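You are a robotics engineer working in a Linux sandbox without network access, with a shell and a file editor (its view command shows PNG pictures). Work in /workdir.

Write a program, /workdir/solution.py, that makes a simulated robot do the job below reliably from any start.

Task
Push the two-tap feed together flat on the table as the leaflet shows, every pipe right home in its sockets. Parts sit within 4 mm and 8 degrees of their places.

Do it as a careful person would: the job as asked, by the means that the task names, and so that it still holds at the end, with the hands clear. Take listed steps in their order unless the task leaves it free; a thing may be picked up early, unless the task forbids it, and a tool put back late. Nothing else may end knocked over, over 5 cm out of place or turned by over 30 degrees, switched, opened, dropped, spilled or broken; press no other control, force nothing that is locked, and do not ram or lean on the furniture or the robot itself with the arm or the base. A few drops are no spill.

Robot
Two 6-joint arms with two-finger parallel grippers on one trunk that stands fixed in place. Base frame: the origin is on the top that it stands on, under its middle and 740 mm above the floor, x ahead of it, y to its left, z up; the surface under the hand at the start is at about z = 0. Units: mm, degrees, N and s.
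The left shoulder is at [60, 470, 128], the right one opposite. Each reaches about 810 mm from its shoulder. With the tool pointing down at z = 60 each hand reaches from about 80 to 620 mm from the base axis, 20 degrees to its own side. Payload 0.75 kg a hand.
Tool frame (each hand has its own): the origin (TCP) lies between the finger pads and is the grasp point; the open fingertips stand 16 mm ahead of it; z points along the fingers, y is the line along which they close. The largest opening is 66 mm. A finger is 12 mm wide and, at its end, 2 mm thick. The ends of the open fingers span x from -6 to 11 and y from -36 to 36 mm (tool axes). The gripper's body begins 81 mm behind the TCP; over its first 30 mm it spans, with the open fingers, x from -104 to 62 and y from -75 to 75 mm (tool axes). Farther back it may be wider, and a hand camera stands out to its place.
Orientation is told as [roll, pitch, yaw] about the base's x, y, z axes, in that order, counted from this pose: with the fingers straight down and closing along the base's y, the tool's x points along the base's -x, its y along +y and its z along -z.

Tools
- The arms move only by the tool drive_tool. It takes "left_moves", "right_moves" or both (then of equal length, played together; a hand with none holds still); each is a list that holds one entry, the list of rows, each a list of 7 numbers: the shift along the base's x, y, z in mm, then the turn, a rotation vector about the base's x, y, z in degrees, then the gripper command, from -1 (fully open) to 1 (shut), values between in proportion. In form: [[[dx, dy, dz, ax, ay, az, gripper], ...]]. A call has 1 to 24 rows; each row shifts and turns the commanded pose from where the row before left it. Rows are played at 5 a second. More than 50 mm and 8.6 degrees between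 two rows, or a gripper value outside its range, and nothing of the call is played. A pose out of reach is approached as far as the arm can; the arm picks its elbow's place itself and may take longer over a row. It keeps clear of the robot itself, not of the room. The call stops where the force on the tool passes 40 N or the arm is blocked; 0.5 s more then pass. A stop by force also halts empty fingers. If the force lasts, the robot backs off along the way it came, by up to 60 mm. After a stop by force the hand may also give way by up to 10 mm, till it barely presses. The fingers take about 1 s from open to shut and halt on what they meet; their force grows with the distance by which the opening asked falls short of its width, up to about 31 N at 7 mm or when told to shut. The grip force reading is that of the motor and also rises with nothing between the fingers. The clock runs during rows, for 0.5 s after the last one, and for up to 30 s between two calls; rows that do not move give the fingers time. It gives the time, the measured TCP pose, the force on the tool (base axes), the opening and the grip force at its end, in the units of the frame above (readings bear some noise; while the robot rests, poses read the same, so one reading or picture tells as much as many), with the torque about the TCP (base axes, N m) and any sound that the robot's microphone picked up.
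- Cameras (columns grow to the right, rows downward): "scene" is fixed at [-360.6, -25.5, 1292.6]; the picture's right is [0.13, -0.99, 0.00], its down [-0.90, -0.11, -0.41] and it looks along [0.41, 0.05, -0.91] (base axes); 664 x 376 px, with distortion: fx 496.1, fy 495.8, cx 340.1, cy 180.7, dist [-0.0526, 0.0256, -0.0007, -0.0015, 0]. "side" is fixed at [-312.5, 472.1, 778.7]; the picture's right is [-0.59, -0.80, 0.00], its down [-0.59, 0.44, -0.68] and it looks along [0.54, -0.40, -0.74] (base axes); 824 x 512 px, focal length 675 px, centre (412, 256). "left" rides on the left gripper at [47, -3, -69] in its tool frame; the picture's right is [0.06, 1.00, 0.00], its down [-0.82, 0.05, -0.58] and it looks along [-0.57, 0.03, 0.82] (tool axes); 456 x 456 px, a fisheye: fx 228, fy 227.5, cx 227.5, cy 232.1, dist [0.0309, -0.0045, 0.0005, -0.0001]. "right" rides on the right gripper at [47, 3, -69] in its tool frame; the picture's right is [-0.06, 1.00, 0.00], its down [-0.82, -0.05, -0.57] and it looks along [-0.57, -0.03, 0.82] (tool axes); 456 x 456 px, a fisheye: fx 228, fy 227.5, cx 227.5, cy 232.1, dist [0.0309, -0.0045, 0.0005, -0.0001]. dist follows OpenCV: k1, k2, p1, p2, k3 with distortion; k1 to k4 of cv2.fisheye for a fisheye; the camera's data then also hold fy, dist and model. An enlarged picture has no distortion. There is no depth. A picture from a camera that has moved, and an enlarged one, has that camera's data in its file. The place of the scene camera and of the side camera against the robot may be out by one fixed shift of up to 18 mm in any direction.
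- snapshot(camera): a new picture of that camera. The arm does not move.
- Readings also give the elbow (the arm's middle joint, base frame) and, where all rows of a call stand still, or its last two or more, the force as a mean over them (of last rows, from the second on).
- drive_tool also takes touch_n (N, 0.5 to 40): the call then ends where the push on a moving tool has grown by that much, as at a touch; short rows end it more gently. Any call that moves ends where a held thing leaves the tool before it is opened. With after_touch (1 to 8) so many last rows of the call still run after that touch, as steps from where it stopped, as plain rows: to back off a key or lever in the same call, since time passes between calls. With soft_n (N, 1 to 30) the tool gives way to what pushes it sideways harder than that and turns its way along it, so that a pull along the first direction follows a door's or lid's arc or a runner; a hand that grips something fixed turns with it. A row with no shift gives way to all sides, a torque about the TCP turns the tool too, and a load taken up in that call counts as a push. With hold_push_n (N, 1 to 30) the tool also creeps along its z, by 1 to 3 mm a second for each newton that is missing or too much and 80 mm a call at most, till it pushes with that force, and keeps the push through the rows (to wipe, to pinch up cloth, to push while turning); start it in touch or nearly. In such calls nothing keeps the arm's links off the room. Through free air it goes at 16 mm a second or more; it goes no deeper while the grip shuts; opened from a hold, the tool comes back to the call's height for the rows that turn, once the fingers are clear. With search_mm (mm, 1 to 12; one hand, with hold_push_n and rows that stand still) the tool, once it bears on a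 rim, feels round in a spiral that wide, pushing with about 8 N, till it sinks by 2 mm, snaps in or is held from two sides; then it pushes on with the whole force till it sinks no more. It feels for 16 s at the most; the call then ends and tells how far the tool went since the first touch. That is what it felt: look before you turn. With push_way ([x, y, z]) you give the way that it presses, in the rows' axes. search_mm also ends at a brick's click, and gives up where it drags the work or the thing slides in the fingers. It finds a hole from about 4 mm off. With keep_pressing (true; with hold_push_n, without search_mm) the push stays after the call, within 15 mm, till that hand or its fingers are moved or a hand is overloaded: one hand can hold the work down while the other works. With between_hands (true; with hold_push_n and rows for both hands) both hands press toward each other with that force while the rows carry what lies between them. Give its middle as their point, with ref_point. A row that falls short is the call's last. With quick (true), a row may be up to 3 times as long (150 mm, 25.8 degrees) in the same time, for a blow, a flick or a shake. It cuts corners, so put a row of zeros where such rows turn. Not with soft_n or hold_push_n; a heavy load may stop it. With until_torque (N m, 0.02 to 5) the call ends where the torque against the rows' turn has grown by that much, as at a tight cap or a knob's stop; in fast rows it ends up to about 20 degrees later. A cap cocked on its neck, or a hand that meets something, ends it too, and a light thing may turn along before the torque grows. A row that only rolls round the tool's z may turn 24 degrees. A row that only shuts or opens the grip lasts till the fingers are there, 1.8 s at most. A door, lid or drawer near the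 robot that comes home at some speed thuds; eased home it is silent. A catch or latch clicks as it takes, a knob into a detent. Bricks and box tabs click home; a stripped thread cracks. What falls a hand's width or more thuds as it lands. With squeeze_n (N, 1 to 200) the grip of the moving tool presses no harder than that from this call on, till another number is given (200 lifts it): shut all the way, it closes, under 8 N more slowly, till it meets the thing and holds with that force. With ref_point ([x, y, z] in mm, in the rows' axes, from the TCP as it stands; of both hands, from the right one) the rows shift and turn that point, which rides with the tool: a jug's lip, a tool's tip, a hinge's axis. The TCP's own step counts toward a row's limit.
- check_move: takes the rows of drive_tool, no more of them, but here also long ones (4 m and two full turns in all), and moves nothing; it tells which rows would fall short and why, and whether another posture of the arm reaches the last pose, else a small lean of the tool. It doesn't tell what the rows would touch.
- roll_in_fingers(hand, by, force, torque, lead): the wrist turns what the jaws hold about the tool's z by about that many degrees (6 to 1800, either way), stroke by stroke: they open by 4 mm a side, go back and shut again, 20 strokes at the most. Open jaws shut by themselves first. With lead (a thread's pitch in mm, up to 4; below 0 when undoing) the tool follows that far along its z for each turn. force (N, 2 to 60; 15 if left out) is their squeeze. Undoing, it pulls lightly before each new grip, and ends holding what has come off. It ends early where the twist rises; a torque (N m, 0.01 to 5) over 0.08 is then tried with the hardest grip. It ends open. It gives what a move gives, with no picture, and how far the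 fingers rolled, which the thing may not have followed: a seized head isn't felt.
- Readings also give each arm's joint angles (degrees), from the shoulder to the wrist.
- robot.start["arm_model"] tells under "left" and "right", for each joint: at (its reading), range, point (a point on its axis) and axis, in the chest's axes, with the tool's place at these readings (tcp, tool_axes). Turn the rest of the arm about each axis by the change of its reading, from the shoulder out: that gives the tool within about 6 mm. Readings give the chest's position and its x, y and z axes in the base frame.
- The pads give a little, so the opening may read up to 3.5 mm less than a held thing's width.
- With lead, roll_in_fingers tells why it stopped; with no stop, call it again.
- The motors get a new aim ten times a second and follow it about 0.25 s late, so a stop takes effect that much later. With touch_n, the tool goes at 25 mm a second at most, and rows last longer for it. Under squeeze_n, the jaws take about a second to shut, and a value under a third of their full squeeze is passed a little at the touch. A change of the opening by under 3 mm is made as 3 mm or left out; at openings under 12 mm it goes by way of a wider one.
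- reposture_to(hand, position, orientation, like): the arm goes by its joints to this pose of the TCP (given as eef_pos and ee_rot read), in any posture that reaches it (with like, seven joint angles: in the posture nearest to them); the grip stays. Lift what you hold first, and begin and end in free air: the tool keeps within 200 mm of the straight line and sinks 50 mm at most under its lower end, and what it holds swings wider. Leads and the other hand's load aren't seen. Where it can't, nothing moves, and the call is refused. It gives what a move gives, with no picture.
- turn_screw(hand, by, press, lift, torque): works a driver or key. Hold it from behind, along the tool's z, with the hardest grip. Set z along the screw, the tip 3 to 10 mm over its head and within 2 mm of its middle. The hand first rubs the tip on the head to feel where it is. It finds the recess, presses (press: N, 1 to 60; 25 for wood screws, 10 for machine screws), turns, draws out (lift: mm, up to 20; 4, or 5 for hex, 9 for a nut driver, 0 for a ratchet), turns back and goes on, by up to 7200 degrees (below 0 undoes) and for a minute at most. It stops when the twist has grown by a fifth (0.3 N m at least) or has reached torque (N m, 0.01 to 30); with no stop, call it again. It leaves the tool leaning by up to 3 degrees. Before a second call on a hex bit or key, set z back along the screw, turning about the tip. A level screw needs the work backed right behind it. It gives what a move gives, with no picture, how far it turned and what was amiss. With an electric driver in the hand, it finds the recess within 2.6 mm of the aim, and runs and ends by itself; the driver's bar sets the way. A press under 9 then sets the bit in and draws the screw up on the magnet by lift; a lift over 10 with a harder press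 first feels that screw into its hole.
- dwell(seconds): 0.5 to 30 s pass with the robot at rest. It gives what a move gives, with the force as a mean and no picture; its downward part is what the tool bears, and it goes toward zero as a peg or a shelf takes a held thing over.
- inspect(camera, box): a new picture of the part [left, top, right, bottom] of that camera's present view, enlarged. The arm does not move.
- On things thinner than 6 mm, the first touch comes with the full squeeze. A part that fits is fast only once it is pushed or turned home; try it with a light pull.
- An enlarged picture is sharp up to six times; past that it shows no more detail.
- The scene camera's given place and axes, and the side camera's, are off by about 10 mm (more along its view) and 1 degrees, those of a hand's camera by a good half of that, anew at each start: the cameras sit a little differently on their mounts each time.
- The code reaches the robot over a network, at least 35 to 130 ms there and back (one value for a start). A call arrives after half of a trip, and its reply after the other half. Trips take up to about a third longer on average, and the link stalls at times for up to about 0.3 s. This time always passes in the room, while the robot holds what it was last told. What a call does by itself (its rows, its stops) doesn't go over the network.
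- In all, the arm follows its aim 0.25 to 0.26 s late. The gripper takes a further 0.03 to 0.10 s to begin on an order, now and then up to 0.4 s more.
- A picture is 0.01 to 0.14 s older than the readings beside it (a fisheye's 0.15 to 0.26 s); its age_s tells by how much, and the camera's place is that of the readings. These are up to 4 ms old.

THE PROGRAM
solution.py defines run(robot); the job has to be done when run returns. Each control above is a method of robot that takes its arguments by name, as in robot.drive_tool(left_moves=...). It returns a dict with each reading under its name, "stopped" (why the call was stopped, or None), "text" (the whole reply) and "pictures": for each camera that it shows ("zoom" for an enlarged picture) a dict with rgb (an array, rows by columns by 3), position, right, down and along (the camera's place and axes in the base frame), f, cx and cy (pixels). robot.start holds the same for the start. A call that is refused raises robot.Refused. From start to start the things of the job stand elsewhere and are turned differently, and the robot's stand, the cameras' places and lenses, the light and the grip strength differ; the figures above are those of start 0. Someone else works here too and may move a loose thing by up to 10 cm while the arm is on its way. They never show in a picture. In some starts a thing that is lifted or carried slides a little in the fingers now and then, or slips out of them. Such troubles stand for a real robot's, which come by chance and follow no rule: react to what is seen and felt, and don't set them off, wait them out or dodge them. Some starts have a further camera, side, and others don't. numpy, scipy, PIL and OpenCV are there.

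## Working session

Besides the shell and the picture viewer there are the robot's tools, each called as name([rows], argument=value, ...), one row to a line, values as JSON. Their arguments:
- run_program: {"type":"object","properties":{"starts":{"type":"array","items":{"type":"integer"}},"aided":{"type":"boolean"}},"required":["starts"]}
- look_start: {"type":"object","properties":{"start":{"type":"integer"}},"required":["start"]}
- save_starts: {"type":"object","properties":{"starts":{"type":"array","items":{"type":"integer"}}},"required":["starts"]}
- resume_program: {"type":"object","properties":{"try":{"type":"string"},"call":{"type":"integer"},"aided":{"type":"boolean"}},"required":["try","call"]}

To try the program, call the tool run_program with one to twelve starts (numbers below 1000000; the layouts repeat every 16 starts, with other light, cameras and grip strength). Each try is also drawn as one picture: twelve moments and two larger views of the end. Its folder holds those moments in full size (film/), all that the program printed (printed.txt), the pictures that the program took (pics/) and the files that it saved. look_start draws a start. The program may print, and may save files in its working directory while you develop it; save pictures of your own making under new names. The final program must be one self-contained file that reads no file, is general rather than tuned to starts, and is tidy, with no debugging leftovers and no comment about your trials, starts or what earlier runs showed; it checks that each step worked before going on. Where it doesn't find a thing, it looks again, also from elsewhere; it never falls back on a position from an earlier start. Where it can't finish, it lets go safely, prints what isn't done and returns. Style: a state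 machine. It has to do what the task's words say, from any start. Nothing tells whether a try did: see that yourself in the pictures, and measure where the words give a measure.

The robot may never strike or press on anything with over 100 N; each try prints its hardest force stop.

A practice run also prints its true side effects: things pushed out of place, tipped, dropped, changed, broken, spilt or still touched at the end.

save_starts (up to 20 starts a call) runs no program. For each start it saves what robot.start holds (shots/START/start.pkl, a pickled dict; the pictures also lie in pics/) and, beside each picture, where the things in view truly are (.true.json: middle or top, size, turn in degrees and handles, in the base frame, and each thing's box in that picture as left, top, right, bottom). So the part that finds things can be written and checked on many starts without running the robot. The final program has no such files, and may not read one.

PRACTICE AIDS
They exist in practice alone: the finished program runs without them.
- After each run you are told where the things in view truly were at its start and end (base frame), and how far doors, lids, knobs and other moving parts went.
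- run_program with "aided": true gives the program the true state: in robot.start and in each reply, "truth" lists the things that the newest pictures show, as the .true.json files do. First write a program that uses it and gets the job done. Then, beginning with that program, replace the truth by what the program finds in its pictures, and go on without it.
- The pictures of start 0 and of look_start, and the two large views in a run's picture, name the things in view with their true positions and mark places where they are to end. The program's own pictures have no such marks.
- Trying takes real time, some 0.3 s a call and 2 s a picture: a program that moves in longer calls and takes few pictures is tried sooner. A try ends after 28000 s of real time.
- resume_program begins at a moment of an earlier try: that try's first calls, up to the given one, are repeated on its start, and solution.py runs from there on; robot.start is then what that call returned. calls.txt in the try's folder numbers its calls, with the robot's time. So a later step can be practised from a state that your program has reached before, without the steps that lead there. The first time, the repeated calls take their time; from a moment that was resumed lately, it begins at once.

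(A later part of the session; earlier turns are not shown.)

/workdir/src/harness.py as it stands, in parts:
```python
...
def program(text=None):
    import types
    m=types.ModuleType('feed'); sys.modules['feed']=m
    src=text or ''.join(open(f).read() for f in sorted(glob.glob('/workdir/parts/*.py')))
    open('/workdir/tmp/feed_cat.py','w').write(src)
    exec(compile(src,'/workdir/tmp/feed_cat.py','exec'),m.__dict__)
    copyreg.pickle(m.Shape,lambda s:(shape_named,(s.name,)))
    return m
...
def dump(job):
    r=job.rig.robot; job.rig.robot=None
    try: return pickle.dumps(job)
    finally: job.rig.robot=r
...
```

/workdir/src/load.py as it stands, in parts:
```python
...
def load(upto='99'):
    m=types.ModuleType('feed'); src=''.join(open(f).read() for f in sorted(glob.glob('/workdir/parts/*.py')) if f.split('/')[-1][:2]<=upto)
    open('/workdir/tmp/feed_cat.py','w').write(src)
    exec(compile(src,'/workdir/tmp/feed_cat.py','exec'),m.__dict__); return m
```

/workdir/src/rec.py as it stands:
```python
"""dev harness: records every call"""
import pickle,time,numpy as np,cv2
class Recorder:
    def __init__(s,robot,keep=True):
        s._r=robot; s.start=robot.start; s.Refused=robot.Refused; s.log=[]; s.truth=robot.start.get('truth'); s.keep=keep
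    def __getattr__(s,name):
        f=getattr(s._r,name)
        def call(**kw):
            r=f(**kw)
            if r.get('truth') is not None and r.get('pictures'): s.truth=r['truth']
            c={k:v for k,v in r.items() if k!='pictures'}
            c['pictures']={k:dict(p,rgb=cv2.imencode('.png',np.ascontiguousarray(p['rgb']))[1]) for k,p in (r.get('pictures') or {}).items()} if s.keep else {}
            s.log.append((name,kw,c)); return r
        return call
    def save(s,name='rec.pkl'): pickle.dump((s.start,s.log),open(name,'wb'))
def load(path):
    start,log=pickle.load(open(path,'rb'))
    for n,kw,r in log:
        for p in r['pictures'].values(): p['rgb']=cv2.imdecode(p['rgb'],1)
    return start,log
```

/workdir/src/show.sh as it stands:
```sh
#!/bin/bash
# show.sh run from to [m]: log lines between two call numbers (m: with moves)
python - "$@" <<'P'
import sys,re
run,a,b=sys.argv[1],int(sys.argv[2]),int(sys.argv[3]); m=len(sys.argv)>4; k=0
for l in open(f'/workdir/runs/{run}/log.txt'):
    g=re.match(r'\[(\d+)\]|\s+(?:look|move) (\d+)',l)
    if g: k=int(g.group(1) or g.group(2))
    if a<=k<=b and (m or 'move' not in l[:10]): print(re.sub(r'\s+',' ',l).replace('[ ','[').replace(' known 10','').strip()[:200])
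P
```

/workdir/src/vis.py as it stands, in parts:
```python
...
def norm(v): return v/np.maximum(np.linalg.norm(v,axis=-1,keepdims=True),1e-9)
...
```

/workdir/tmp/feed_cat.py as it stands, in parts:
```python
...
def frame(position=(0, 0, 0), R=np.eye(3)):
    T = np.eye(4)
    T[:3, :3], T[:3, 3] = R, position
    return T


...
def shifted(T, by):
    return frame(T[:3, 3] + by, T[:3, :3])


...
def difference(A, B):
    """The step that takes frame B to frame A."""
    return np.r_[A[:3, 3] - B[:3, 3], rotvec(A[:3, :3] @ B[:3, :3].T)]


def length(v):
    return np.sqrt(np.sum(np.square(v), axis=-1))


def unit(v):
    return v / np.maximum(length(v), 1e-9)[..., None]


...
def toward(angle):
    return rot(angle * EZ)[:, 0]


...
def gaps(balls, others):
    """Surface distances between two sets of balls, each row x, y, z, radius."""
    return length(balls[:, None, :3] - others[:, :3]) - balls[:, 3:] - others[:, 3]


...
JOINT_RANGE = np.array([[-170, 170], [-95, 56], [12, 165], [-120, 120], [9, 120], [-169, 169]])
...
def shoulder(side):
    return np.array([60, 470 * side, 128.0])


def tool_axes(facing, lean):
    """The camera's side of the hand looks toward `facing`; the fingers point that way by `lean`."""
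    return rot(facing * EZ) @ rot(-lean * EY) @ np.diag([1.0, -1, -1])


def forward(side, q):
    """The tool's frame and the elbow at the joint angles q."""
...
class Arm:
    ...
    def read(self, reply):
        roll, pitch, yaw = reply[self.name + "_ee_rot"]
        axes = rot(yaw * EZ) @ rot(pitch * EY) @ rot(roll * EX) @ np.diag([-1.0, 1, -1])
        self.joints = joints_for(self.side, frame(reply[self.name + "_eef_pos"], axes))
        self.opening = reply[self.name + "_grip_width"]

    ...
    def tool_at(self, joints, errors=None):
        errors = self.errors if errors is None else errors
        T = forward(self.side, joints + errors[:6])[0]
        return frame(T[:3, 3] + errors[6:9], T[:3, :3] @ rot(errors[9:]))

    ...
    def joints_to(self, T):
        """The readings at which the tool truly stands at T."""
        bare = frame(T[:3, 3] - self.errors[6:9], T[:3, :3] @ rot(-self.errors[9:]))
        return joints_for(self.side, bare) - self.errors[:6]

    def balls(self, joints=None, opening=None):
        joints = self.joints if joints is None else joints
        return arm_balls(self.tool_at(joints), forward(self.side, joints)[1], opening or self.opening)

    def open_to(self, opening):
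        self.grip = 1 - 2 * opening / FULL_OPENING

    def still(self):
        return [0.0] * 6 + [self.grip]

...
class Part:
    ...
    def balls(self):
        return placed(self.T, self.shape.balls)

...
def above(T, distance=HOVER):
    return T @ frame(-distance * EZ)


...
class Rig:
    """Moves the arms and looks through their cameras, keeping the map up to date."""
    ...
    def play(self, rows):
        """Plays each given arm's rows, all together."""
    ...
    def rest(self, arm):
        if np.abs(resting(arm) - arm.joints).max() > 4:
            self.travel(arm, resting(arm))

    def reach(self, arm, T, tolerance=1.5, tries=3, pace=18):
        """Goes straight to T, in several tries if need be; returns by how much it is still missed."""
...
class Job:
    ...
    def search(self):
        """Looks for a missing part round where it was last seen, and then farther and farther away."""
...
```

run_program(starts=[0,1,9,12], aided=true)

```text
start 0: the program ran to its end; ended at 1212 s after 802 calls; force stops 0; side effects: none; picture: runs/018_start0/film.png
truly, at the start (base frame, mm): feed tee middle [64.0, 223.0, 16.0], turned -48.0 degrees; long pipe middle [350.0, 149.0, 13.0], turned -107.0 degrees; feed elbow middle [363.0, 329.0, 16.0], turned -63.0 degrees; short pipe middle [262.0, -229.0, 13.0], turned -74.0 degrees; brass-ended socket middle [248.0, -142.0, 16.0], turned -98.0 degrees; long pipe middle [233.0, 259.0, 13.0], turned -115.0 degrees; feed elbow middle [299.0, 60.0, 16.0], turned 11.0 degrees; short pipe middle [363.0, -237.0, 13.0], turned -126.0 degrees; brass-ended socket middle [107.0, -290.0, 16.0], turned -109.0 degrees; short pipe middle [164.0, -86.0, 13.0], turned -172.0 degrees; folding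 rule middle [538.0, 420.0, 17.0], turned -78.0 degrees; two-tap feed leaflet middle [535.0, 70.0, 133.0], turned -91.0 degrees
truly, at the end (base frame, mm): feed tee middle [184.0, 3.0, 16.0], turned -87.0 degrees; long pipe middle [173.0, -66.0, 16.0], turned -177.0 degrees; feed elbow middle [147.0, 122.0, 16.0], turned -177.0 degrees; short pipe middle [224.0, 5.0, 16.0], turned -87.0 degrees; brass-ended socket middle [73.0, 134.0, 16.0], turned 91.0 degrees; long pipe middle [165.0, 70.0, 16.0], turned 3.0 degrees; feed elbow middle [160.0, -119.0, 16.0], turned 92.0 degrees; short pipe middle [123.0, -136.0, 16.0], turned 92.0 degrees; brass-ended socket middle [88.0, -137.0, 16.0], turned 92.0 degrees; short pipe middle [108.0, 135.0, 16.0], turned 127.0 degrees; folding rule middle [538.0, 420.0, 17.0], turned -78.0 degrees; duct tape middle [538.0, -550.0, 24.0], turned -90.0 degrees; two-tap feed leaflet middle [535.0, 70.0, 133.0], turned -91.0 degrees
Setback: the left elbow does not go on
Setback: the short pipe is not clearly seen
Setback: the short pipe is not clearly seen
Setback: the short pipe is not clearly seen
...
Setback: the short pipe is not clearly seen
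The feed is together.
END 1217s calls 798 setbacks 16 nudges 3 known 10 tee [171.4   0.1] -87.1  le -0.1(0.1,-0.1,-0.3) re 0.3(0.3,0.1,-0.4) ls 1.4(-1.1,-1.5,-1.2) rs 0.5(-0.8,-0.4,-0.9) bp 1.8(0.2,1.8,-0.1)
TRUE tee-frame max 2.6 best-fit max 2.1 z (16.0, 16.0) | lp(0.1,0.0) lp(0.3,0.9) el(-0.3,0.3) el(0.1,0.6) sp(0.2,-0.5) sp(-0.4,0.3) sp(0.1,2.5) so(-0.6,0.0) so(-1.2,0.8)

start 1: the program ran to its end; ended at 441 s after 265 calls; force stops 23, the hardest at 60 N; side effects: none; picture: runs/018_start1/film.png
truly, at the start (base frame, mm): feed tee middle [159.0, 35.0, 16.0], turned 117.0 degrees; long pipe middle [121.0, -206.0, 13.0], turned 109.0 degrees; feed elbow middle [131.0, -328.0, 16.0], turned -133.0 degrees; short pipe middle [21.0, 207.0, 13.0], turned 58.0 degrees; brass-ended socket middle [115.0, 140.0, 16.0], turned 110.0 degrees; long pipe middle [4.0, -323.0, 13.0], turned 112.0 degrees; feed elbow middle [60.0, -102.0, 16.0], turned 175.0 degrees; short pipe middle [113.0, 318.0, 13.0], turned 71.0 degrees; brass-ended socket middle [239.0, 246.0, 16.0], turned 101.0 degrees; short pipe middle [240.0, 112.0, 13.0], turned 24.0 degrees
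truly, at the end (base frame, mm): feed tee middle [183.0, -2.0, 16.0], turned -90.0 degrees; long pipe middle [167.0, 66.0, 15.0], turned 180.0 degrees; feed elbow middle [131.0, -328.0, 16.0], turned -133.0 degrees; short pipe middle [21.0, 207.0, 13.0], turned 58.0 degrees; brass-ended socket middle [120.0, 238.0, 16.0], turned 110.0 degrees; long pipe middle [4.0, -323.0, 13.0], turned 112.0 degrees; feed elbow middle [60.0, -102.0, 16.0], turned 175.0 degrees; short pipe middle [113.0, 318.0, 13.0], turned 71.0 degrees; brass-ended socket middle [239.0, 246.0, 16.0], turned 101.0 degrees; short pipe middle [240.0, 112.0, 13.0], turned 24.0 degrees; folding rule middle [-288.0, -470.0, 17.0], turned 102.0 degrees; two-tap feed leaflet middle [-220.0, 64.0, 133.0], turned 74.0 degrees
Setback: the fingers did not get down to the long pipe
Setback: the fingers did not get down to the long pipe
Setback: the fingers did not get down to the long pipe
Setback: the fingers did not get down to the long pipe
...
Setback: a move was cut short: stopped in row 3 (right hand): the force on the tool passed its limit at 60 N (the readings are from after the stop); the commanded pose is now the measured one
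Not done: the right long pipe is not fitted; the left elbow is not fitted; the right elbow is not fitted; the left short pipe is not fitted; the right short pipe is not fitted; the left socket is not fitted; the right socket is not fitted; the branch pipe is n
END 255s calls 261 setbacks 31 nudges 0 known 10 tee [169.1  -1.9] -89.9  llp 0.2(-0.2,-0.0,0.0)
TRUE tee-frame max 456.0 best-fit max 390.3 z (16.0, 13.0) | lp(0.0,-0.5) lp(253.0,-163.5) el(220.5,-92.0) el(205.5,-21.0) sp(-73.0,-93.5) sp(-456.0,-1.5) sp(-114.0,19.5) so(-104.0,41.0) so(-384.0,160.0)

start 9: the program ran to its end; ended at 1020 s after 640 calls; force stops 1, the hardest at 45 N; side effects: none; picture: runs/018_start9/film.png
truly, at the start (base frame, mm): feed tee middle [346.0, 1.0, 16.0], turned -58.0 degrees; long pipe middle [277.0, 143.0, 13.0], turned -74.0 degrees; feed elbow middle [28.0, 268.0, 16.0], turned 7.0 degrees; short pipe middle [154.0, -254.0, 13.0], turned -98.0 degrees; brass-ended socket middle [3.0, -122.0, 16.0], turned -55.0 degrees; long pipe middle [266.0, 222.0, 13.0], turned -76.0 degrees; feed elbow middle [218.0, 7.0, 16.0], turned -154.0 degrees; short pipe middle [338.0, -209.0, 13.0], turned -71.0 degrees; brass-ended socket middle [63.0, -317.0, 16.0], turned -94.0 degrees; short pipe middle [122.0, -151.0, 13.0], turned -167.0 degrees; two-tap feed leaflet middle [530.0, -1.0, 133.0], turned -90.0 degrees; folding rule middle [538.0, 420.0, 17.0], turned -78.0 degrees
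truly, at the end (base frame, mm): feed tee middle [184.0, -3.0, 16.0], turned -92.0 degrees; long pipe middle [166.0, -71.0, 16.0], turned 178.0 degrees; feed elbow middle [158.0, 120.0, 16.0], turned 178.0 degrees; short pipe middle [109.0, -137.0, 16.0], turned 88.0 degrees; brass-ended socket middle [84.0, 139.0, 16.0], turned 87.0 degrees; long pipe middle [172.0, 67.0, 16.0], turned 177.0 degrees; feed elbow middle [149.0, -123.0, 16.0], turned 88.0 degrees; short pipe middle [122.0, 137.0, 16.0], turned -92.0 degrees; brass-ended socket middle [63.0, -317.0, 16.0], turned -94.0 degrees; short pipe middle [42.0, -237.0, 13.0], turned 131.0 degrees; duct tape middle [538.0, -550.0, 24.0], turned -90.0 degrees; folding rule middle [538.0, 420.0, 17.0], turned -78.0 degrees
Setback: the fingers did not get down to the socket
Setback: the fingers did not get down to the socket
Setback: the fingers did not get down to the socket
Setback: the fingers did not get down to the socket
...
Setback: no free way for the right arm
Not done: the right socket is not fitted; the branch pipe is not fitted
END 880s calls 636 setbacks 31 nudges 0 known 10 tee [167.6  -4.9] -92.0  le 2.2(-2.2,0.1,-0.1) re 0.3(0.3,0.1,0.1) rsp 1.5(0.4,-1.4,0.1) ls 1.7(-2.4,-1.5,-0.1)
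TRUE tee-frame max 293.9 best-fit max 246.4 z (16.0, 13.0) | lp(-1.5,1.1) lp(0.6,-0.1) el(-1.5,0.7) el(0.6,0.2) sp(-1.8,1.7) sp(0.5,-1.8) sp(238.8,-171.2) so(-2.4,-0.9) so(182.0,-6.0)

start 12: the program ran to its end; ended at 1521 s after 939 calls; force stops 0; side effects: none; picture: runs/018_start12/film.png
truly, at the start (base frame, mm): feed tee middle [150.0, -104.0, 16.0], turned 147.0 degrees; long pipe middle [235.0, 142.0, 13.0], turned -90.0 degrees; feed elbow middle [361.0, 308.0, 16.0], turned 72.0 degrees; short pipe middle [281.0, -277.0, 13.0], turned -101.0 degrees; brass-ended socket middle [180.0, -237.0, 16.0], turned -59.0 degrees; long pipe middle [270.0, 214.0, 13.0], turned -100.0 degrees; feed elbow middle [237.0, 18.0, 16.0], turned 39.0 degrees; short pipe middle [213.0, -392.0, 13.0], turned -82.0 degrees; brass-ended socket middle [268.0, -212.0, 16.0], turned -63.0 degrees; short pipe middle [-3.0, -172.0, 13.0], turned -157.0 degrees; two-tap feed leaflet middle [476.0, -49.0, 133.0], turned -93.0 degrees; folding rule middle [538.0, 420.0, 17.0], turned -78.0 degrees
truly, at the end (base frame, mm): feed tee middle [193.0, -16.0, 16.0], turned -89.0 degrees; long pipe middle [178.0, -84.0, 16.0], turned -180.0 degrees; feed elbow middle [160.0, 104.0, 16.0], turned -178.0 degrees; short pipe middle [232.0, -15.0, 16.0], turned -89.0 degrees; brass-ended socket middle [91.0, -154.0, 16.0], turned 91.0 degrees; long pipe middle [177.0, 52.0, 16.0], turned -179.0 degrees; feed elbow middle [163.0, -137.0, 16.0], turned 91.0 degrees; short pipe middle [126.0, -153.0, 16.0], turned 91.0 degrees; brass-ended socket middle [87.0, 117.0, 16.0], turned 91.0 degrees; short pipe middle [122.0, 118.0, 16.0], turned -172.0 degrees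; folding rule middle [538.0, 420.0, 17.0], turned -78.0 degrees; two-tap feed leaflet middle [476.0, -49.0, 133.0], turned -93.0 degrees; duct tape middle [538.0, -550.0, 24.0], turned -90.0 degrees
Setback: the long pipe is not clearly seen
The feed is together.
END 1612s calls 935 setbacks 1 nudges 10 known 10 tee [174.  -13.1] -89.2  le -0.2(0.2,-0.4,0.6) re 0.5(0.5,-0.2,0.0) ls 1.7(1.5,-2.1,0.8) rs 0.6(1.1,-0.8,0.3) bp 1.7(0.0,1.7,0.1)
TRUE tee-frame max 1.5 best-fit max 1.7 z (16.0, 16.0) | lp(-0.3,0.7) lp(-0.3,-0.7) el(-0.1,0.1) el(-0.0,-1.1) sp(0.8,-0.2) sp(-0.2,-0.9) sp(-0.3,1.5) so(1.2,0.3) so(0.2,-0.4)
```

```bash
cd /workdir; grep -n "Setback" runs/018_start1/log.txt | cut -c1-150 | awk -F: '{$1="";print}' | uniq -c | head -20; bash src/show.sh 018_start1 125 175 m | cut -c1-170 | head -70
```

```text
      7  Setback  the fingers did not get down to the long pipe
      1  Setback  the long pipe is not clearly seen
      1  Setback  the fingers did not get down to the long pipe
      2  Setback  the long pipe is not clearly seen
      2  Setback  a move was cut short  stopped in row 9 (right hand)  the force on the tool passed its limit at 40 N (the readings are from after the stop
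      1  Setback  a move was cut short  stopped in row 6 (right hand)  the force on the tool passed its limit at 46 N (the readings are from after the stop
      2  Setback  a move was cut short  stopped in row 3 (right hand)  the force on the tool passed its limit at 47 N (the readings are from after the stop
      1  Setback  a move was cut short  stopped in row 3 (right hand)  the force on the tool passed its limit at 54 N (the readings are from after the stop
      1  Setback  a move was cut short  stopped in row 3 (right hand)  the force on the tool passed its limit at 46 N (the readings are from after the stop
      1  Setback  a move was cut short  stopped in row 3 (right hand)  the force on the tool passed its limit at 47 N (the readings are from after the stop
      1  Setback  a move was cut short  stopped in row 3 (right hand)  the force on the tool passed its limit at 45 N (the readings are from after the stop
      2  Setback  a move was cut short  stopped in row 3 (right hand)  the force on the tool passed its limit at 47 N (the readings are from after the stop
      1  Setback  a move was cut short  stopped in row 3 (right hand)  the force on the tool passed its limit at 50 N (the readings are from after the stop
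      1  Setback  a move was cut short  stopped in row 3 (right hand)  the force on the tool passed its limit at 45 N (the readings are from after the stop
      1  Setback  a move was cut short  stopped in row 3 (right hand)  the force on the tool passed its limit at 60 N (the readings are from after the stop
      1  Setback  a move was cut short  stopped in row 3 (right hand)  the force on the tool passed its limit at 48 N (the readings are from after the stop
      1  Setback  a move was cut short  stopped in row 3 (right hand)  the force on the tool passed its limit at 49 N (the readings are from after the stop
      1  Setback  a move was cut short  stopped in row 3 (right hand)  the force on the tool passed its limit at 53 N (the readings are from after the stop
      1  Setback  a move was cut short  stopped in row 3 (right hand)  the force on the tool passed its limit at 50 N (the readings are from after the stop
      1  Setback  a move was cut short  stopped in row 3 (right hand)  the force on the tool passed its limit at 47 N (the readings are from after the stop
move 125 r n=1 miss [-0.2 2.6 2.4 0.2 -0.2 0.2] F [0.1 -0.6 0.4]
move 126 r n=1 miss [-0.1 -0.9 -0.3 -0.1 0.3 -0.1] F [-0.6 -0.3 -1.3]
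look 129 l+r seen 76/0.88 depth -45.2 off [1.4 -0.4 53.7] turn [2.6 0. -0.2] z 16.6 par 129/0.62
move 130 l n=1 miss [3.9 3.2 -1.4 0.7 -0.7 0.8] F [-0.2 0.1 0.4]
move 131 l n=1 miss [1.5 -0.5 0.7 -0.2 -0.1 0.1] F [-0.5 -0.2 -1.4]
[131] LINE_UP left long pipe long pipe left (154s)
look 133 l+r seen 71/0.84 depth -10.4 off [1. 0. 1.3] turn [0.5 0. 0.1] z 16.1 par 111/0.70
move 134 l n=1 miss [0. 0.8 -2.4 0.5 0. 0.3] F [0.8 0.1 0.3]
move 135 l n=1 miss [0.5 -1.9 2.4 -0.7 -0.3 0.3] F [0.5 -1. -0.2]
look 137 l+r seen 80/0.94 depth -1.5 off [0.1 -0. 3.4] turn [-0.8 -0. 0.3] z 16.3 par 113/0.70
move 138 l n=1 miss [-1.2 1.5 -2.6 0.3 0.2 -0.5] F [-1. 1.9 -0.4]
move 139 l n=1 miss [0.6 0.1 2.2 0. -0.1 -0.1] F [1.8 -0.3 0.4]
look 141 l+r seen 74/0.87 depth -4.1 off [0.4 -0. 2.4] turn [0.2 0. -0. ] z 16.3 par 110/0.66
move 142 l n=1 miss [0.5 0.5 -2.2 0.4 0.2 0.5] F [0.1 -0.9 -1.9]
move 143 l n=1 miss [-0.2 -0.7 1.9 -0.3 -0.1 -0.2] F [0.7 -1.9 -1.3]
look 145 l+r seen 76/0.89 depth -2.8 off [-0.2 -0. 2.6] turn [-0.3 -0. -0.2] z 16.2 par 109/0.66
move 146 l n=1 miss [0.1 1.2 -2.8 0.2 0.1 -0.1] F [-0.9 -0.1 -1.9]
move 147 l n=1 miss [-0.6 -1.8 2.7 -0.5 0. -0.3] F [0.4 -2.1 0.2]
look 149 l+r seen 78/0.92 depth -1.8 off [-1.5 -0. 3.4] turn [-0.6 -0. -0.2] z 16.3 par 128/0.80
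[149] ENTER left long pipe long pipe left (173s)
move 150 l n=1 miss [0.2 0.6 -0.4 0.1 -0. 0.1] F [1. -1.1 0.5]
look 153 l+r seen 64/0.80 depth -0.0 off [0.3 0. -3.1] turn [1.1 0. 0.2] z 16.3 par 127/0.77
look 156 l+r seen 63/0.79 depth 0.1 off [-0.3 0. -3.2] turn [0.7 0. -0.2] z 16.2 par 127/0.77
look 159 l+r seen 52/0.80 depth 5.3 off [0.3 0. -1.4] turn [0.2 0. 0.2] z 16.5 par 117/0.68
[159] PUSH left long pipe long pipe left (189s)
move 160 l n=1 miss [-0.4 1.9 -0.9 0.4 0.3 0.1] F [-1.1 2.9 -1.5]
look 164 l+r seen 41/0.87 depth 27.7 off [0. 0. -1.] turn [0.2 0. -0.2] z 16.3 par 142/0.76
[164] RELEASE left long pipe long pipe left (195s)
look 169 l+r seen 87/0.79 err [2. 0.2 0.9]
[169] DECIDE left long pipe long pipe left (198s) tee [169.1 -2. ] -90.0 llp 0.2(-0.2,-0.1,0.3)
[169] FETCH right long pipe long pipe right (198s)
move 170 l n=1 miss [-2. -7.2 2. -2.1 0.7 -2.2] F [-1.4 0.2 0.8]
move 173 r n=3 miss [-2.9 -10.3 -1.5 -4.5 1.7 0.8] F [-0.2 0.8 -0.4]
look 174 r seen 106/0.93 err [2.2 -0.8 -0. ]
move 175 r n=1 miss [-16. -13.7 21.4 -3.5 1.4 0.9] F [-0.6 -0.2 4.2]
```

```bash
cd /workdir; cat > tmp/jl.py <<'E'
"""joint readings of one arm: jl.py run arm from to"""
import sys,pickle; sys.path.insert(0,'src'); import harness,numpy as np
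np.set_printoptions(precision=1,suppress=True,linewidth=200)
F=harness.program(); start,log=pickle.load(open(f'runs/{sys.argv[1]}/rec.pkl','rb')); n=sys.argv[2]; side=1 if n=='left' else -1
for k in range(int(sys.argv[3]),int(sys.argv[4])):
    name,kw,r=log[k]
    if name=='drive_tool' and n+'_moves' in kw:
        rows=np.array(kw[n+'_moves'][0]); a=F.Arm(n,int(side<0),start); a.read(r)
        print(k+1,len(rows),'sum',rows[:,:6].sum(0),'pos',np.array(r[n+'_eef_pos']),'q',np.array(r[n+'_joint angles']),'mine',a.joints[3:],'F',np.array(r[n+'_contact_force']),(r['stopped'] or '')[:40])
E
python tmp/jl.py 018_start1 right 170 186; bash src/show.sh 018_start1 174 186 m | cut -c1-120;  python - <<'E'
import pickle
start,log=pickle.load(open('/workdir/runs/018_start1/rec.pkl','rb'))
print(log[174][2]['text'][:900])
E
```

```text
171 24 sum [-222.5 -166.9   14.8  -10.4  -33.5  153.4] pos [ -50.1 -236.8   92. ] q [114.3 -12.8   0.  131.1   1.5  61.2  51.5] mine [ 1.4 61.2 51.6] F [-2.   3.9 -0.1] 
172 24 sum [   6.9 -130.1  -19.5  -21.5  -23.6  134.3] pos [ -43.5 -365.6   78.4] q [153.7 -18.5   0.  143.4 -14.2  76.1 -39.1] mine [-14.2  76.2 -39.1] F [-0.7  1.   3.1] 
173 2 sum [-2.   0.7  2.6  0.3  0.8 -0.4] pos [ -43.5 -365.7   78.3] q [153.7 -18.5   0.  143.4 -14.2  76.1 -39.1] mine [-14.2  76.2 -39.1] F [-0.2  0.8 -0.4] 
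175 7 sum [ 20.2  17.5 -28.1   4.7  -1.8  -0.5] pos [ -39.4 -361.5   71.1] q [153.4 -17.8   0.  144.7 -15.9  74.1 -38.1] mine [-15.8  74.2 -38.1] F [-0.6 -0.2  4.2] 
176 8 sum [ 30.8   8.1 -46.5   1.4  -0.5   0.3] pos [ -39.1 -361.3   70.7] q [153.3 -17.7   0.  144.8 -16.   74.1 -38.1] mine [-15.9  74.1 -38.2] F [-0.5  0.5  3.6] 
178 1 sum [0. 0. 0. 0. 0. 0.] pos [ -37.1 -357.4   70.8] q [152.4 -17.7   0.  144.8 -16.7  73.8 -38.1] mine [-16.6  73.9 -38.1] F [-1.9  5.6  2.2] 
179 5 sum [-0.1  9.8  8.   3.3 -1.1 -0. ] pos [ -38.3 -351.3   76.4] q [153.8 -17.7   0.  144.1 -19.1  75.  -35.3] mine [-19.1  75.  -35.3] F [1.8 0.5 1.1] 
181 6 sum [ 19.1 -11.7 -21.3  -2.5   0.5   0. ] pos [ -34.4 -354.7   72.2] q [153.8 -17.7   0.  145.1 -18.7  74.4 -35.5] mine [-18.6  74.4 -35.5] F [-0.5  0.7  2.9] 
182 8 sum [ 27.5 -30.5 -36.1  -6.2   2.8  -0.3] pos [ -34.2 -354.8   72.1] q [153.7 -17.7   0.  145.1 -18.7  74.4 -35.5] mine [-18.6  74.4 -35.5] F [-1.3  0.   2.8] 
184 1 sum [0. 0. 0. 0. 0. 0.] pos [ -33.9 -354.7   71.9] q [153.7 -17.7   0.  145.2 -18.7  74.4 -35.5] mine [-18.7  74.4 -35.5] F [0.2 0.3 3.5] 
185 5 sum [-3.2  7.4  3.6  1.4 -0.4 -0.1] pos [ -37.8 -347.9   73.7] q [153.7 -16.9   0.  144.3 -20.1  74.3 -34.7] mine [-20.1  74.3 -34.7] F [ 0.3 -0.8  0.1] 
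look 174 r seen 106/0.93 err [2.2 -0.8 -0. ]
move 175 r n=1 miss [-16. -13.7 21.4 -3.5 1.4 0.9] F [-0.6 -0.2 4.2]
move 176 r n=1 miss [-28.2 -18.7 50. -3.5 1.3 0.9] F [-0.5 0.5 3.6]
Setback: the fingers did not get down to the long pipe
[176] RECOVER right long pipe long pipe right (206s)
[178] DECIDE right long pipe long pipe right (207s) tee [169.1 -2. ] -89.9 llp 0.2(-0.2,-0.1,0.2)
[178] FETCH right long pipe long pipe right (207s)
move 179 r n=1 miss [-2.3 1.7 -3.2 -0. 0.3 0.5] F [1.8 0.5 1.1]
look 180 r seen 98/0.86 err [2.2 -0.9 -0. ]
move 181 r n=1 miss [-11.4 -7. 22.6 -0.8 0.1 0.4] F [-0.5 0.7 2.9]
move 182 r n=1 miss [-23.7 -12.3 51.5 -0.8 0.1 0.4] F [-1.3 0. 2.8]
Setback: the fingers did not get down to the long pipe
[182] RECOVER right long pipe long pipe right (209s)
[184] DECIDE right long pipe long pipe right (209s) tee [169.1 -2. ] -89.9 llp 0.2(-0.2,-0.1,0.1)
[184] FETCH right long pipe long pipe right (209s)
move 185 r n=1 miss [-2. 5. -5.8 0.7 -0.1 0.6] F [0.3 -0.8 0.1]
look 186 r seen 99/0.87 err [2.3 -1. -0. ]
t: 339.2
left_eef_pos: [226.5, 336.7, 175.7]
left_ee_rot: [2.3, 11.4, 120.1]
left_contact_force: [-0.5, -0.4, -0.6]
left_moment: [0.0, 0.11, 0.01]
left_grip_width: 46.4
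left_grip_force: 0.0
left_joint angles: [31.7, -33.6, 0.0, 131.2, 7.8, 73.5, 149.9]
left_elbow: [-39.0, 530.8, 410.9]
right_eef_pos: [-39.4, -361.5, 71.1]
right_ee_rot: [3.5, 25.1, -160.5]
right_contact_force: [-0.6, -0.2, 4.2]
right_moment: [-0.13, -0.14, -0.08]
right_grip_width: 46.9
right_grip_force: 0.1
right_joint angles: [153.4, -17.8, 0.0, 144.7, -15.9, 74.1, -38.1]
right_elbow: [90.9, -486.1, 431.9]
right hand out of reach, approached as far as the arm can: row 1 (row 1: the arm would meet the robot's body; short by 4.0 mm and 1.0 degrees)
right joints allow a turn about the tool's z of: [0.0, 0.0]
chest position: [-0.0, -0.1, 128.2]
chest axes: [[1.0, 0.0, 0.0], [0.0, 1.0, 0.0], [0.0, 0.0, 1.0]]
```

```bash
cd /workdir; cat > tmp/short.py <<'E'
"""calls that fell short or were stopped"""
import sys,pickle,re,numpy as np
np.set_printoptions(precision=0,suppress=True,linewidth=200)
for run in sys.argv[1:]:
    start,log=pickle.load(open(f'runs/{run}/rec.pkl','rb')); last=None; n=0
    for k,(name,kw,r) in enumerate(log):
        if name!='drive_tool': continue
        m=re.search(r'(left|right) hand out of reach.*',r.get('text',''))
        if m or r['stopped']:
            a=m.group(1) if m else 'right' if 'right' in r['stopped'] else 'left'; p=np.array(r[a+'_eef_pos'])
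            if last is not None and np.linalg.norm(p-last)<40: n+=1; continue
            last=p; print(run,k+1,'(+%d)'%n,a,p,np.array(r[a+'_joint angles']),(m.group(0)[58:170] if m else r['stopped'][:90])); n=0
E
python tmp/short.py 018_start0 018_start1 018_start9 018_start12 017_start4; grep  "Setback" runs/018_start9/log.txt | cut -c1-100 | uniq -c
```

```text
018_start1 175 (+0) right [ -39. -362.   71.] [153. -18.   0. 145. -16.  74. -38.]  row 1 (row 1: the arm would meet the robot's body; short by 4.0 mm and 1.0 degrees)
018_start1 207 (+9) right [-135. -429.  391.] [134. -21.   0.  88.  44. 126. -23.]  row 5 (row 5: joint 5 at its end (1 is at the shoulder); short by 31.0 mm and 5.0 degrees)
018_start1 213 (+2) right [-228. -533.  240.] [175.  -6.   0. 100.  26.  99.  24.]  row 7 (row 7: joint 1 at its end (1 is at the shoulder); short by 40.0 mm and 7.0 degrees)
018_start1 218 (+0) right [  75. -423.  184.] [111. -46.   0. 140. -10. 112. -96.]  row 3 (row 3: the arm would meet the robot's body; short by 12.0 mm and 4.0 degrees)
018_start1 224 (+0) right [  -4. -336.  637.] [ 109.  -38.    0.  121.  175.   86. -148.]  row 13 (row 13: joint 4 at its end (1 is at the shoulder); short by 10.0 mm and 4.0 degrees)
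018_start1 231 (+1) right [-371. -230.  560.] [153.  18.   0.  16.  -6.  82. -54.]  row 19 (row 19: the arm is stretched; short by 13.0 mm and 4.0 degrees)
018_start1 235 (+1) right [-352. -209.  393.] [151.  10.   0.  51.  -8.  85. -47.] stopped in row 9 (right hand): the force on the tool passed its limit at 40 N (the reading
018_start1 237 (+0) right [-296. -223.   97.] [148.   6.   0. 113.  -8.  38. -40.] stopped in row 9 (right hand): the force on the tool passed its limit at 40 N (the reading
018_start1 239 (+0) right [-245. -260.   20.] [147.  12.   0. 118.  -4.  44. -39.] stopped in row 6 (right hand): the force on the tool passed its limit at 46 N (the reading
018_start9 542 (+0) right [  86. -323.   63.] [ 50. -20.   0. 149.  23.  70.  43.]  row 2 (row 2: the arm would meet the robot's body; short by 11.0 mm and 1.0 degrees)
018_start9 587 (+16) right [ 209. -348.  389.] [ 77. -23.   0.  92. -46. 125.  42.]  row 9 (row 9: joint 5 at its end (1 is at the shoulder); short by 5.0 mm and 1.0 degrees)
018_start9 598 (+1) right [ 339. -432.  241.] [ 12. -53.   0. 156. -68.   6. -68.]  row 7 (row 7: the arm can't take that pose from this posture; short by 5.0 mm and 2.0 degrees)
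018_start9 608 (+1) right [ 306. -474.  256.] [ 35.   5.   0. 118. -62. 125. -84.]  row 10 (row 10: joint 5 at its end (1 is at the shoulder); short by 13.0 mm and 5.0 degrees)
018_start9 613 (+0) right [ 166. -525.  235.] [ 47. -25.   0. 144. -45. 125. -28.]  row 5 (row 5: joint 5 at its end (1 is at the shoulder); short by 16.0 mm and 4.0 degrees)
018_start9 619 (+1) right [ 359. -424.  148.] [ 38.  35.   0. 113. -66. 125. -44.] stopped in row 12 (right hand): the force on the tool passed its limit at 45 N (the readin
      7 Setback: the fingers did not get down to the socket
      1 Setback: a move was cut short: stopped in row 1 (right hand): the arm was blocked (hand on the robot
      1 Setback: the fingers did not get down to the socket
      5 Setback: the socket is not clearly seen
      1 Setback: a move was cut short: stopped in row 12 (right hand): the force on the tool passed its limi
     19 Setback: no free way for the right arm
```

```bash
cd /workdir; cp solution.py tmp/stub_solution.py; cat > solution.py <<'E'
import sys; sys.path.insert(0,'/workdir/src')
import harness,pickle,re,numpy as np
def run(robot):
    F=harness.program(); rig=F.Rig(robot); rng=np.random.default_rng(1); out=[]
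    for arm in rig.arms: rig.rest(arm)
    for arm in rig.arms:
        arm.open_to(52)
    rig.play({a:[a.still()] for a in rig.arms})
    while len(out)<700:
        arm=rig.arms[len(out)%2]; mast=len(out)%7==0
        c=np.zeros(3) if mast else F.shoulder(arm.side)
        p=c+rng.uniform(100,230)*F.toward(arm.side*(rng.uniform(-30,150) if mast else rng.uniform(-150,10))); p[2]=21
        T=F.frame(p,F.tool_axes(rng.uniform(0,360),rng.choice([-15,0,15,25,30])))
        qs=[arm.joints_to(F.above(T,h)) for h in (0,65)]
        if any((np.minimum(q-F.JOINT_RANGE[:,0],F.JOINT_RANGE[:,1]-q)<0).any() for q in qs): continue
        room=F.gaps(arm.balls(qs[0],52),F.FIXED_BALLS).min()
        if not -15<room<60: continue
        away=F.unit((p-c)*[1,1,0]); far=arm.joints_to(F.shifted(T,80*away+60*F.EZ))
        if (np.minimum(far-F.JOINT_RANGE[:,0],F.JOINT_RANGE[:,1]-far)<0).any(): continue
        path=list(np.linspace(arm.joints,far,9))+[arm.joints_to(F.shifted(T,s*(80*away+60*F.EZ))) for s in np.linspace(1,0,16)[1:]]
        Ts=[F.forward(arm.side,q)[0] for q in path]
        rows=[F.difference(b,a).tolist()+[arm.grip] for a,b in zip(Ts,Ts[1:])]
        try: r=robot.check_move(**{arm.name+'_moves':[rows]})
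        except robot.Refused as e: r={'text':'REFUSED '+str(e)}
        out.append((arm.side,np.array(path),r['text']))
        if len(out)<3: print(r.keys(),r['text'][:400])
    pickle.dump(out,open('probe.pkl','wb'))
E
python - <<'E'
import pickle
start,log=pickle.load(open('/workdir/runs/018_start1/rec.pkl','rb'))
print([k for k in log[174][2].keys()])
E
```

```text
['stopped', 'text', 't', 'left_eef_pos', 'left_ee_rot', 'left_contact_force', 'left_moment', 'left_grip_width', 'left_grip_force', 'left_joint angles', 'left_elbow', 'right_eef_pos', 'right_ee_rot', 'right_contact_force', 'right_moment', 'right_grip_width', 'right_grip_force', 'right_joint angles', 'right_elbow', 'right hand out of reach, approached as far as the arm can', "right joints allow a turn about the tool's z of", 'chest position', 'chest axes', 'truth', 'pictures']
```

run_program(starts=[9])

```text
start 9: the program ran to its end; ended at 55 s after 703 calls; force stops 0; side effects: none; picture: runs/019_start9/film.png
truly, at the start (base frame, mm): feed tee middle [346.0, 1.0, 16.0], turned -58.0 degrees; long pipe middle [277.0, 143.0, 13.0], turned -74.0 degrees; feed elbow middle [28.0, 268.0, 16.0], turned 7.0 degrees; short pipe middle [154.0, -254.0, 13.0], turned -98.0 degrees; brass-ended socket middle [3.0, -122.0, 16.0], turned -55.0 degrees; long pipe middle [266.0, 222.0, 13.0], turned -76.0 degrees; feed elbow middle [218.0, 7.0, 16.0], turned -154.0 degrees; short pipe middle [338.0, -209.0, 13.0], turned -71.0 degrees; brass-ended socket middle [63.0, -317.0, 16.0], turned -94.0 degrees; short pipe middle [122.0, -151.0, 13.0], turned -167.0 degrees; two-tap feed leaflet middle [530.0, -1.0, 133.0], turned -90.0 degrees; folding rule middle [538.0, 420.0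, 17.0], turned -78.0 degrees
truly, at the end (base frame, mm): feed tee middle [346.0, 1.0, 16.0], turned -58.0 degrees; long pipe middle [277.0, 143.0, 13.0], turned -74.0 degrees; feed elbow middle [28.0, 268.0, 16.0], turned 7.0 degrees; short pipe middle [154.0, -254.0, 13.0], turned -98.0 degrees; brass-ended socket middle [3.0, -122.0, 16.0], turned -55.0 degrees; long pipe middle [266.0, 222.0, 13.0], turned -76.0 degrees; feed elbow middle [218.0, 7.0, 16.0], turned -154.0 degrees; short pipe middle [338.0, -209.0, 13.0], turned -71.0 degrees; brass-ended socket middle [63.0, -317.0, 16.0], turned -94.0 degrees; short pipe middle [122.0, -151.0, 13.0], turned -167.0 degrees; folding rule middle [538.0, 420.0, 17.0], turned -78.0 degrees; duct tape middle [538.0, -550.0, 24.0], turned -90.0 degrees
dict_keys(['stopped', 'text', 'left hand would fall short', 'pictures']) left hand would fall short: row 6, 7, 8, 9, 10, 11, 12, 13, 14, 15, 16, 17, 18, 19, 20, 21, 22, 23 (row 6: the arm would meet the robot's body; short by 7.0 mm and 3.0 degrees; another posture of the arm reaches the last pose)
dict_keys(['stopped', 'text', 'every row is in reach', 'pictures']) every row is in reach
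```

```bash
cd /workdir; cp tmp/stub_solution.py solution.py; cat > tmp/body.py <<'E'
import sys,pickle,re; sys.path.insert(0,'src'); import harness,numpy as np
np.set_printoptions(precision=0,suppress=True,linewidth=200)
F=harness.program(); out=pickle.load(open('runs/019_start9/probe.pkl','rb')); start=pickle.load(open('shots/9/start.pkl','rb'))
arms={1:F.Arm('left',0,start),-1:F.Arm('right',1,start)}
ok,bad=[],[]
import collections; why=collections.Counter()
for side,path,text in out:
    m=re.search(r'\(row (\d+): ([^;]*);',text)
    why[m.group(2) if m else text[:30]]+=1
    if not m: ok+=[(side,path[-1])]
    elif 'body' in m.group(2):
        k=int(m.group(1)); ok+=[(side,path[k-1])]; 
        if k>=9: bad+=[(side,path[k])]
if __name__=='__main__':
    print(why,len(ok),len(bad))
    def near(side,q):
        g=F.gaps(arms[side].balls(q,52),F.FIXED_BALLS); i,j=np.unravel_index(g.argmin(),g.shape); return g.min(),i,j
    o=np.array([near(*x) for x in ok]); b=np.array([near(*x) for x in bad])
    nm=len(F.MAST_BALLS)
    for name,sel in(('mast',lambda a:a[:,2]<nm),('base',lambda a:a[:,2]>=nm)):
        print(name,'ok',np.percentile(o[sel(o),0],[0,5,25,50]),'bad',sel(b).sum(),np.percentile(b[sel(b),0],[0,25,50,75,95,100]) if sel(b).any() else '')
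    for (g,i,j),(s,q) in sorted(zip(map(tuple,b),bad),key=lambda e:-e[0][0])[:14]: print(s,'%.0f'%g,i,j-nm,q,arms[s].tool_at(q)[:3,3]-F.shoulder(s)*[1,1,0])
E
python tmp/body.py
```

```text
Counter({'every row is in reach': 438, "the arm would meet the robot's body": 262}) 700 255
mast ok [-13.  -4.   5.  31.] bad 3 [-11. -11. -11.  -9.  -7.  -7.]
base ok [-9.  5. 18. 27.] bad 252 [-15.  11.  16.  23.  56.  82.]
-1 82 12.0 5.0 [162. -10. 139. -17.  58. 119.] [-194.  116.   53.]
1 75 12.0 2.0 [148.  -9. 147. -43.  47. -65.] [-136. -201.   37.]
-1 72 24.0 5.0 [147. -17. 145.   0.  52. -14.] [-173.  113.   49.]
-1 72 0.0 3.0 [145. -19. 145.   0.  54. -31.] [-165.  114.   53.]
-1 69 23.0 5.0 [149. -16. 142.   0.  54. -78.] [-187.  111.   57.]
1 69 27.0 2.0 [142. -18. 152. -43.  38. -90.] [-134. -211.   53.]
1 67 12.0 2.0 [145. -17. 149. -35.  45. -83.] [-134. -190.   49.]
1 66 6.0 0.0 [153.  -5. 140. -14.  55. -41.] [-171. -133.   25.]
1 63 0.0 0.0 [144.  -8. 141.   0.  62.   1.] [-151. -110.   37.]
-1 59 27.0 5.0 [ 147.  -18.  150.  -28.   30. -124.] [-190.  180.   49.]
1 59 24.0 2.0 [138. -25. 154.   7.  36. -22.] [-167. -128.   41.]
-1 58 0.0 3.0 [160.  -6. 145. -32.  59. -43.] [-140.  148.   33.]
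-1 57 0.0 3.0 [159.  -4. 139. -20.  64. -34.] [-158.  126.   37.]
1 56 6.0 0.0 [143.  -8. 141.  -2.  61.  -5.] [-143. -116.   33.]
```

```bash
cd /workdir; cat > tmp/body2.py <<'E'
import sys; sys.path.insert(0,'tmp')
from body import *
from scipy.optimize import minimize
def loc(s,q):
    b=arms[s].balls(q,52)[:-6].copy(); b[:,:2]-=F.shoulder(s)[:2]; b[:,1]*=s; return b
keep=lambda L:np.array([loc(*x) for x in L if F.gaps(arms[x[0]].balls(x[1],52),F.MAST_BALLS).min()>10])
O,B=keep(ok),keep(bad)
def box(b,x0,x1,w,h):
    d=np.stack([np.maximum(x0-b[...,0],b[...,0]-x1),np.abs(b[...,1])-w,b[...,2]-h],-1); return (F.length(np.maximum(d,0))+np.minimum(d.max(-1),0)-b[...,3]).min(-1)
def cyl(b,r,h):
    d=np.stack([F.length(b[...,:2])-r,b[...,2]-h],-1); return (F.length(np.maximum(d,0))+np.minimum(d.max(-1),0)-b[...,3]).min(-1)
def gap(p,b): return np.minimum(np.minimum(box(b,*p[:4]),cyl(b,*p[4:6])),cyl(b,*p[6:8]))
def loss(p): return np.logaddexp(0,gap(p,B)/2).sum()+np.logaddexp(0,-gap(p,O)/2).sum()
best=min((minimize(loss,np.array([-200,110,110,30,90,90,70,170])+np.random.default_rng(i).normal(0,8,8),method='Powell') for i in range(4)),key=lambda r:r.fun)
print(best.x,best.fun,'ok',np.percentile(gap(best.x,O),[0,2,10,25]),'bad',np.percentile(gap(best.x,B),[0,50,90,98,100]))
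E
OMP_NUM_THREADS=1 python tmp/body2.py
```

```text
[-177.   31.   66.   84.  114.   69.   66.  168.] 452.4596690922347 ok [-13.  -6.  -1.   3.] bad [-18.  -2.   6.  10.  15.]
```

```bash
cd /workdir; cat > tmp/body3.py <<'E'
import sys; sys.path.insert(0,'tmp')
from body import *
from scipy.optimize import minimize
def loc(s,q):
    b=arms[s].balls(q,52)[:-6].copy(); b[:,:2]-=F.shoulder(s)[:2]; b[:,1]*=s; return b
keep=lambda L:np.array([loc(*x) for x in L if F.gaps(arms[x[0]].balls(x[1],52),F.MAST_BALLS).min()>10])
O,B=keep(ok),keep(bad)
def balls(p):
    a=[(0,0,z,r) for z,r in p[:6].reshape(3,2)]
    for x,y,z,r in p[6:].reshape(-1,4): a+=[(x,y,z,r),(x,-y,z,r)]
    return np.array(a)
def gap(p,b):
    c=balls(p); return (F.length(b[:,:,None,:3]-c[:,:3])-b[:,:,None,3]-c[:,3]).min((1,2))
p0=np.array([20,110,70,85,130,66, -140,25,35,50, -90,30,35,55.])
def loss(p): return np.logaddexp(0,gap(p,B)/2).sum()+np.logaddexp(0,-gap(p,O)/2).sum()+1e-3*np.sum((p-p0)**2)
best=min((minimize(loss,p0+np.random.default_rng(i).normal(0,8,len(p0)),method='BFGS',options=dict(maxiter=60,eps=.05)) for i in range(3)),key=lambda r:r.fun)
print(balls(best.x),best.fun,'ok',np.percentile(gap(best.x,O),[0,2,10,25]),'bad',np.percentile(gap(best.x,B),[0,50,90,98,100]))
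c=balls(best.x)
for name,S,sg in(('bad',B,-1),('ok',O,1)):
  g=gap(best.x,S)
  for k in np.argsort(sg*g)[:7]:
    G=F.gaps(S[k],c); i,j=np.unravel_index(G.argmin(),G.shape); print(name,'%.0f'%g[k],i,j,S[k,i])
E
OMP_NUM_THREADS=1 python tmp/body3.py
```

```text
[[   0.    0.   21.  118.]
 [   0.    0.   72.   78.]
 [   0.    0.  134.   57.]
 [-162.   39.   52.   39.]
 [-162.  -39.   52.   39.]
 [ -84.   36.   50.   44.]
 [ -84.  -36.   50.   44.]] 609.9189843750954 ok [-22. -10.  -2.   4.] bad [-26.  -1.   7.  12.  15.]
bad 15 10 0 [  96. -104.   77.   19.]
bad 13 27 0 [  13. -124.  124.   30.]
bad 13 11 0 [  95. -102.   89.   24.]
bad 12 4 0 [ -42. -128.   85.   19.]
bad 12 10 0 [136. -32.  73.  19.]
bad 12 3 0 [123. -71.  45.  14.]
bad 11 5 0 [112. -86.  81.  24.]
ok -22 27 0 [ 91. -39. 100.  30.]
ok -20 27 0 [ 47. -86. 104.  30.]
ok -19 27 0 [ 61. -82. 100.  30.]
ok -19 27 0 [ 54. -87. 100.  30.]
ok -19 27 0 [ 91. -40. 104.  30.]
ok -17 0 0 [   7. -106.   17.    5.]
ok -17 24 0 [86. -8. 97. 13.]
```

```bash
cd /workdir; cat > tmp/body4.py <<'E'
import sys; sys.path.insert(0,'tmp')
from body import *
from scipy.optimize import minimize
import cv2
def loc(s,q):
    b=arms[s].balls(q,52)[:-6].copy(); b[:,:2]-=F.shoulder(s)[:2]; b[:,1]*=s; return b
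keep=lambda L:np.array([loc(*x) for x in L if F.gaps(arms[x[0]].balls(x[1],52),F.MAST_BALLS).min()>10])
O,B=keep(ok),keep(bad)
def box(b,x0,x1,w,h):
    d=np.stack([np.maximum(x0-b[...,0],b[...,0]-x1),np.abs(b[...,1])-w,b[...,2]-h],-1); return (F.length(np.maximum(d,0))+np.minimum(d.max(-1),0)-b[...,3]).min(-1)
def cyl(b,r,h,x=0):
    d=np.stack([F.length(b[...,:2]-[x,0])-r,b[...,2]-h],-1); return (F.length(np.maximum(d,0))+np.minimum(d.max(-1),0)-b[...,3]).min(-1)
def fit(name,gap,p0):
    def loss(p): return np.logaddexp(0,gap(p,B)/2).sum()+np.logaddexp(0,-gap(p,O)/2).sum()
    best=min((minimize(loss,np.array(p0,float)+np.random.default_rng(i).normal(0,8,len(p0)),method='Powell') for i in range(4)),key=lambda r:r.fun)
    print(name,best.x,'%.0f'%best.fun,'ok',np.percentile(gap(best.x,O),[0,2,10,25]),'bad',np.percentile(gap(best.x,B),[0,50,90,98,100]))
m=lambda *a:np.min(a,0)
fit('box+cyl',lambda p,b:m(box(b,*p[:4]),cyl(b,*p[4:6])),[-200,105,105,70,66,170])
fit('box+cyl+cyl',lambda p,b:m(box(b,*p[:4]),cyl(b,*p[4:6]),cyl(b,*p[6:9])),[-200,90,100,70,66,170,114,70,0])
E
OMP_NUM_THREADS=1 python tmp/body4.py
```

```text
box+cyl [-202.   97.   71.   72.   88.  158.] 829 ok [-28. -15.  -3.   3.] bad [-25.  -1.  11.  18.  24.]
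box+cyl+cyl [-201.   10.   65.   84.   66.  174.  114.   68.   -2.] 450 ok [-13.  -6.  -1.   3.] bad [-19.  -2.   5.  11.  14.]
```

View /workdir/runs/019_start9/film/00_0s.png

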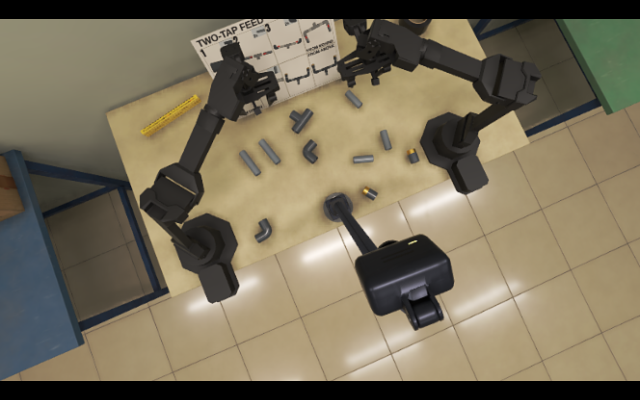

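```bash
cd /workdir; cat > tmp/body5.py <<'E'
import sys; sys.path.insert(0,'tmp')
from body import *
from scipy.optimize import minimize
def loc(s,q):
    b=arms[s].balls(q,52)[:-6].copy(); b[:,:2]-=F.shoulder(s)[:2]; b[:,1]*=s; return b
keep=lambda L:np.array([loc(*x) for x in L if F.gaps(arms[x[0]].balls(x[1],52),F.MAST_BALLS).min()>10])
O,B=keep(ok),keep(bad)
ang=np.radians(np.arange(0,360,30))
def balls(p):
    a=[(p[0]*np.cos(t),p[0]*np.sin(t),p[1],p[2]) for t in ang]+[(0,0,80,p[3]),(0,0,130,p[4])]
    for x,y,z,r in p[5:].reshape(-1,4): a+=[(x,y,z,r),(x,-y,z,r)]
    return np.array(a)
def gap(p,b):
    c=balls(p); return (F.length(b[:,:,None,:3]-c[:,:3])-b[:,:,None,3]-c[:,3]).min((1,2))
p0=np.array([78,32,40,70,62, -165,28,42,44, -110,35,42,44.])
def loss(p): return np.logaddexp(0,gap(p,B)/2).sum()+np.logaddexp(0,-gap(p,O)/2).sum()+3e-3*np.sum((p-p0)**2)
best=minimize(loss,p0,method='BFGS',options=dict(maxiter=40,eps=.05))
print(best.x,best.fun,'ok',np.percentile(gap(best.x,O),[0,2,10,25]),'bad',np.percentile(gap(best.x,B),[0,50,90,98,100]))
c=balls(best.x)
for name,S,sg in(('bad',B,-1),('ok',O,1)):
  g=gap(best.x,S)
  for k in np.argsort(sg*g)[:6]:
    G=F.gaps(S[k],c); i,j=np.unravel_index(G.argmin(),G.shape); print(name,'%.0f'%g[k],i,j,S[k,i])
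E
OMP_NUM_THREADS=1 python tmp/body5.py
```

```text
[  94.   53.   26.   70.   65. -163.   39.   52.   39.  -95.   38.   50.   39.] 497.40827245413254 ok [-11.  -7.  -1.   4.] bad [-16.  -2.   6.  13.  17.]
bad 17 10 8 [ -91. -111.   85.   19.]
bad 14 10 10 [  96. -104.   77.   19.]
bad 14 11 11 [111. -97.  79.  24.]
bad 14 11 10 [  95. -102.   89.   24.]
bad 13 17 8 [-68. -99. 101.  17.]
bad 13 27 8 [ -35. -129.  101.   30.]
ok -11 3 9 [  11. -120.   46.   14.]
ok -11 11 0 [121.  11.  78.  24.]
ok -10 10 9 [  -5. -127.   61.   19.]
ok -10 10 10 [  50. -114.   65.   19.]
ok -9 4 10 [  58. -109.   73.   19.]
ok -9 5 0 [122.   8.  81.  24.]
```

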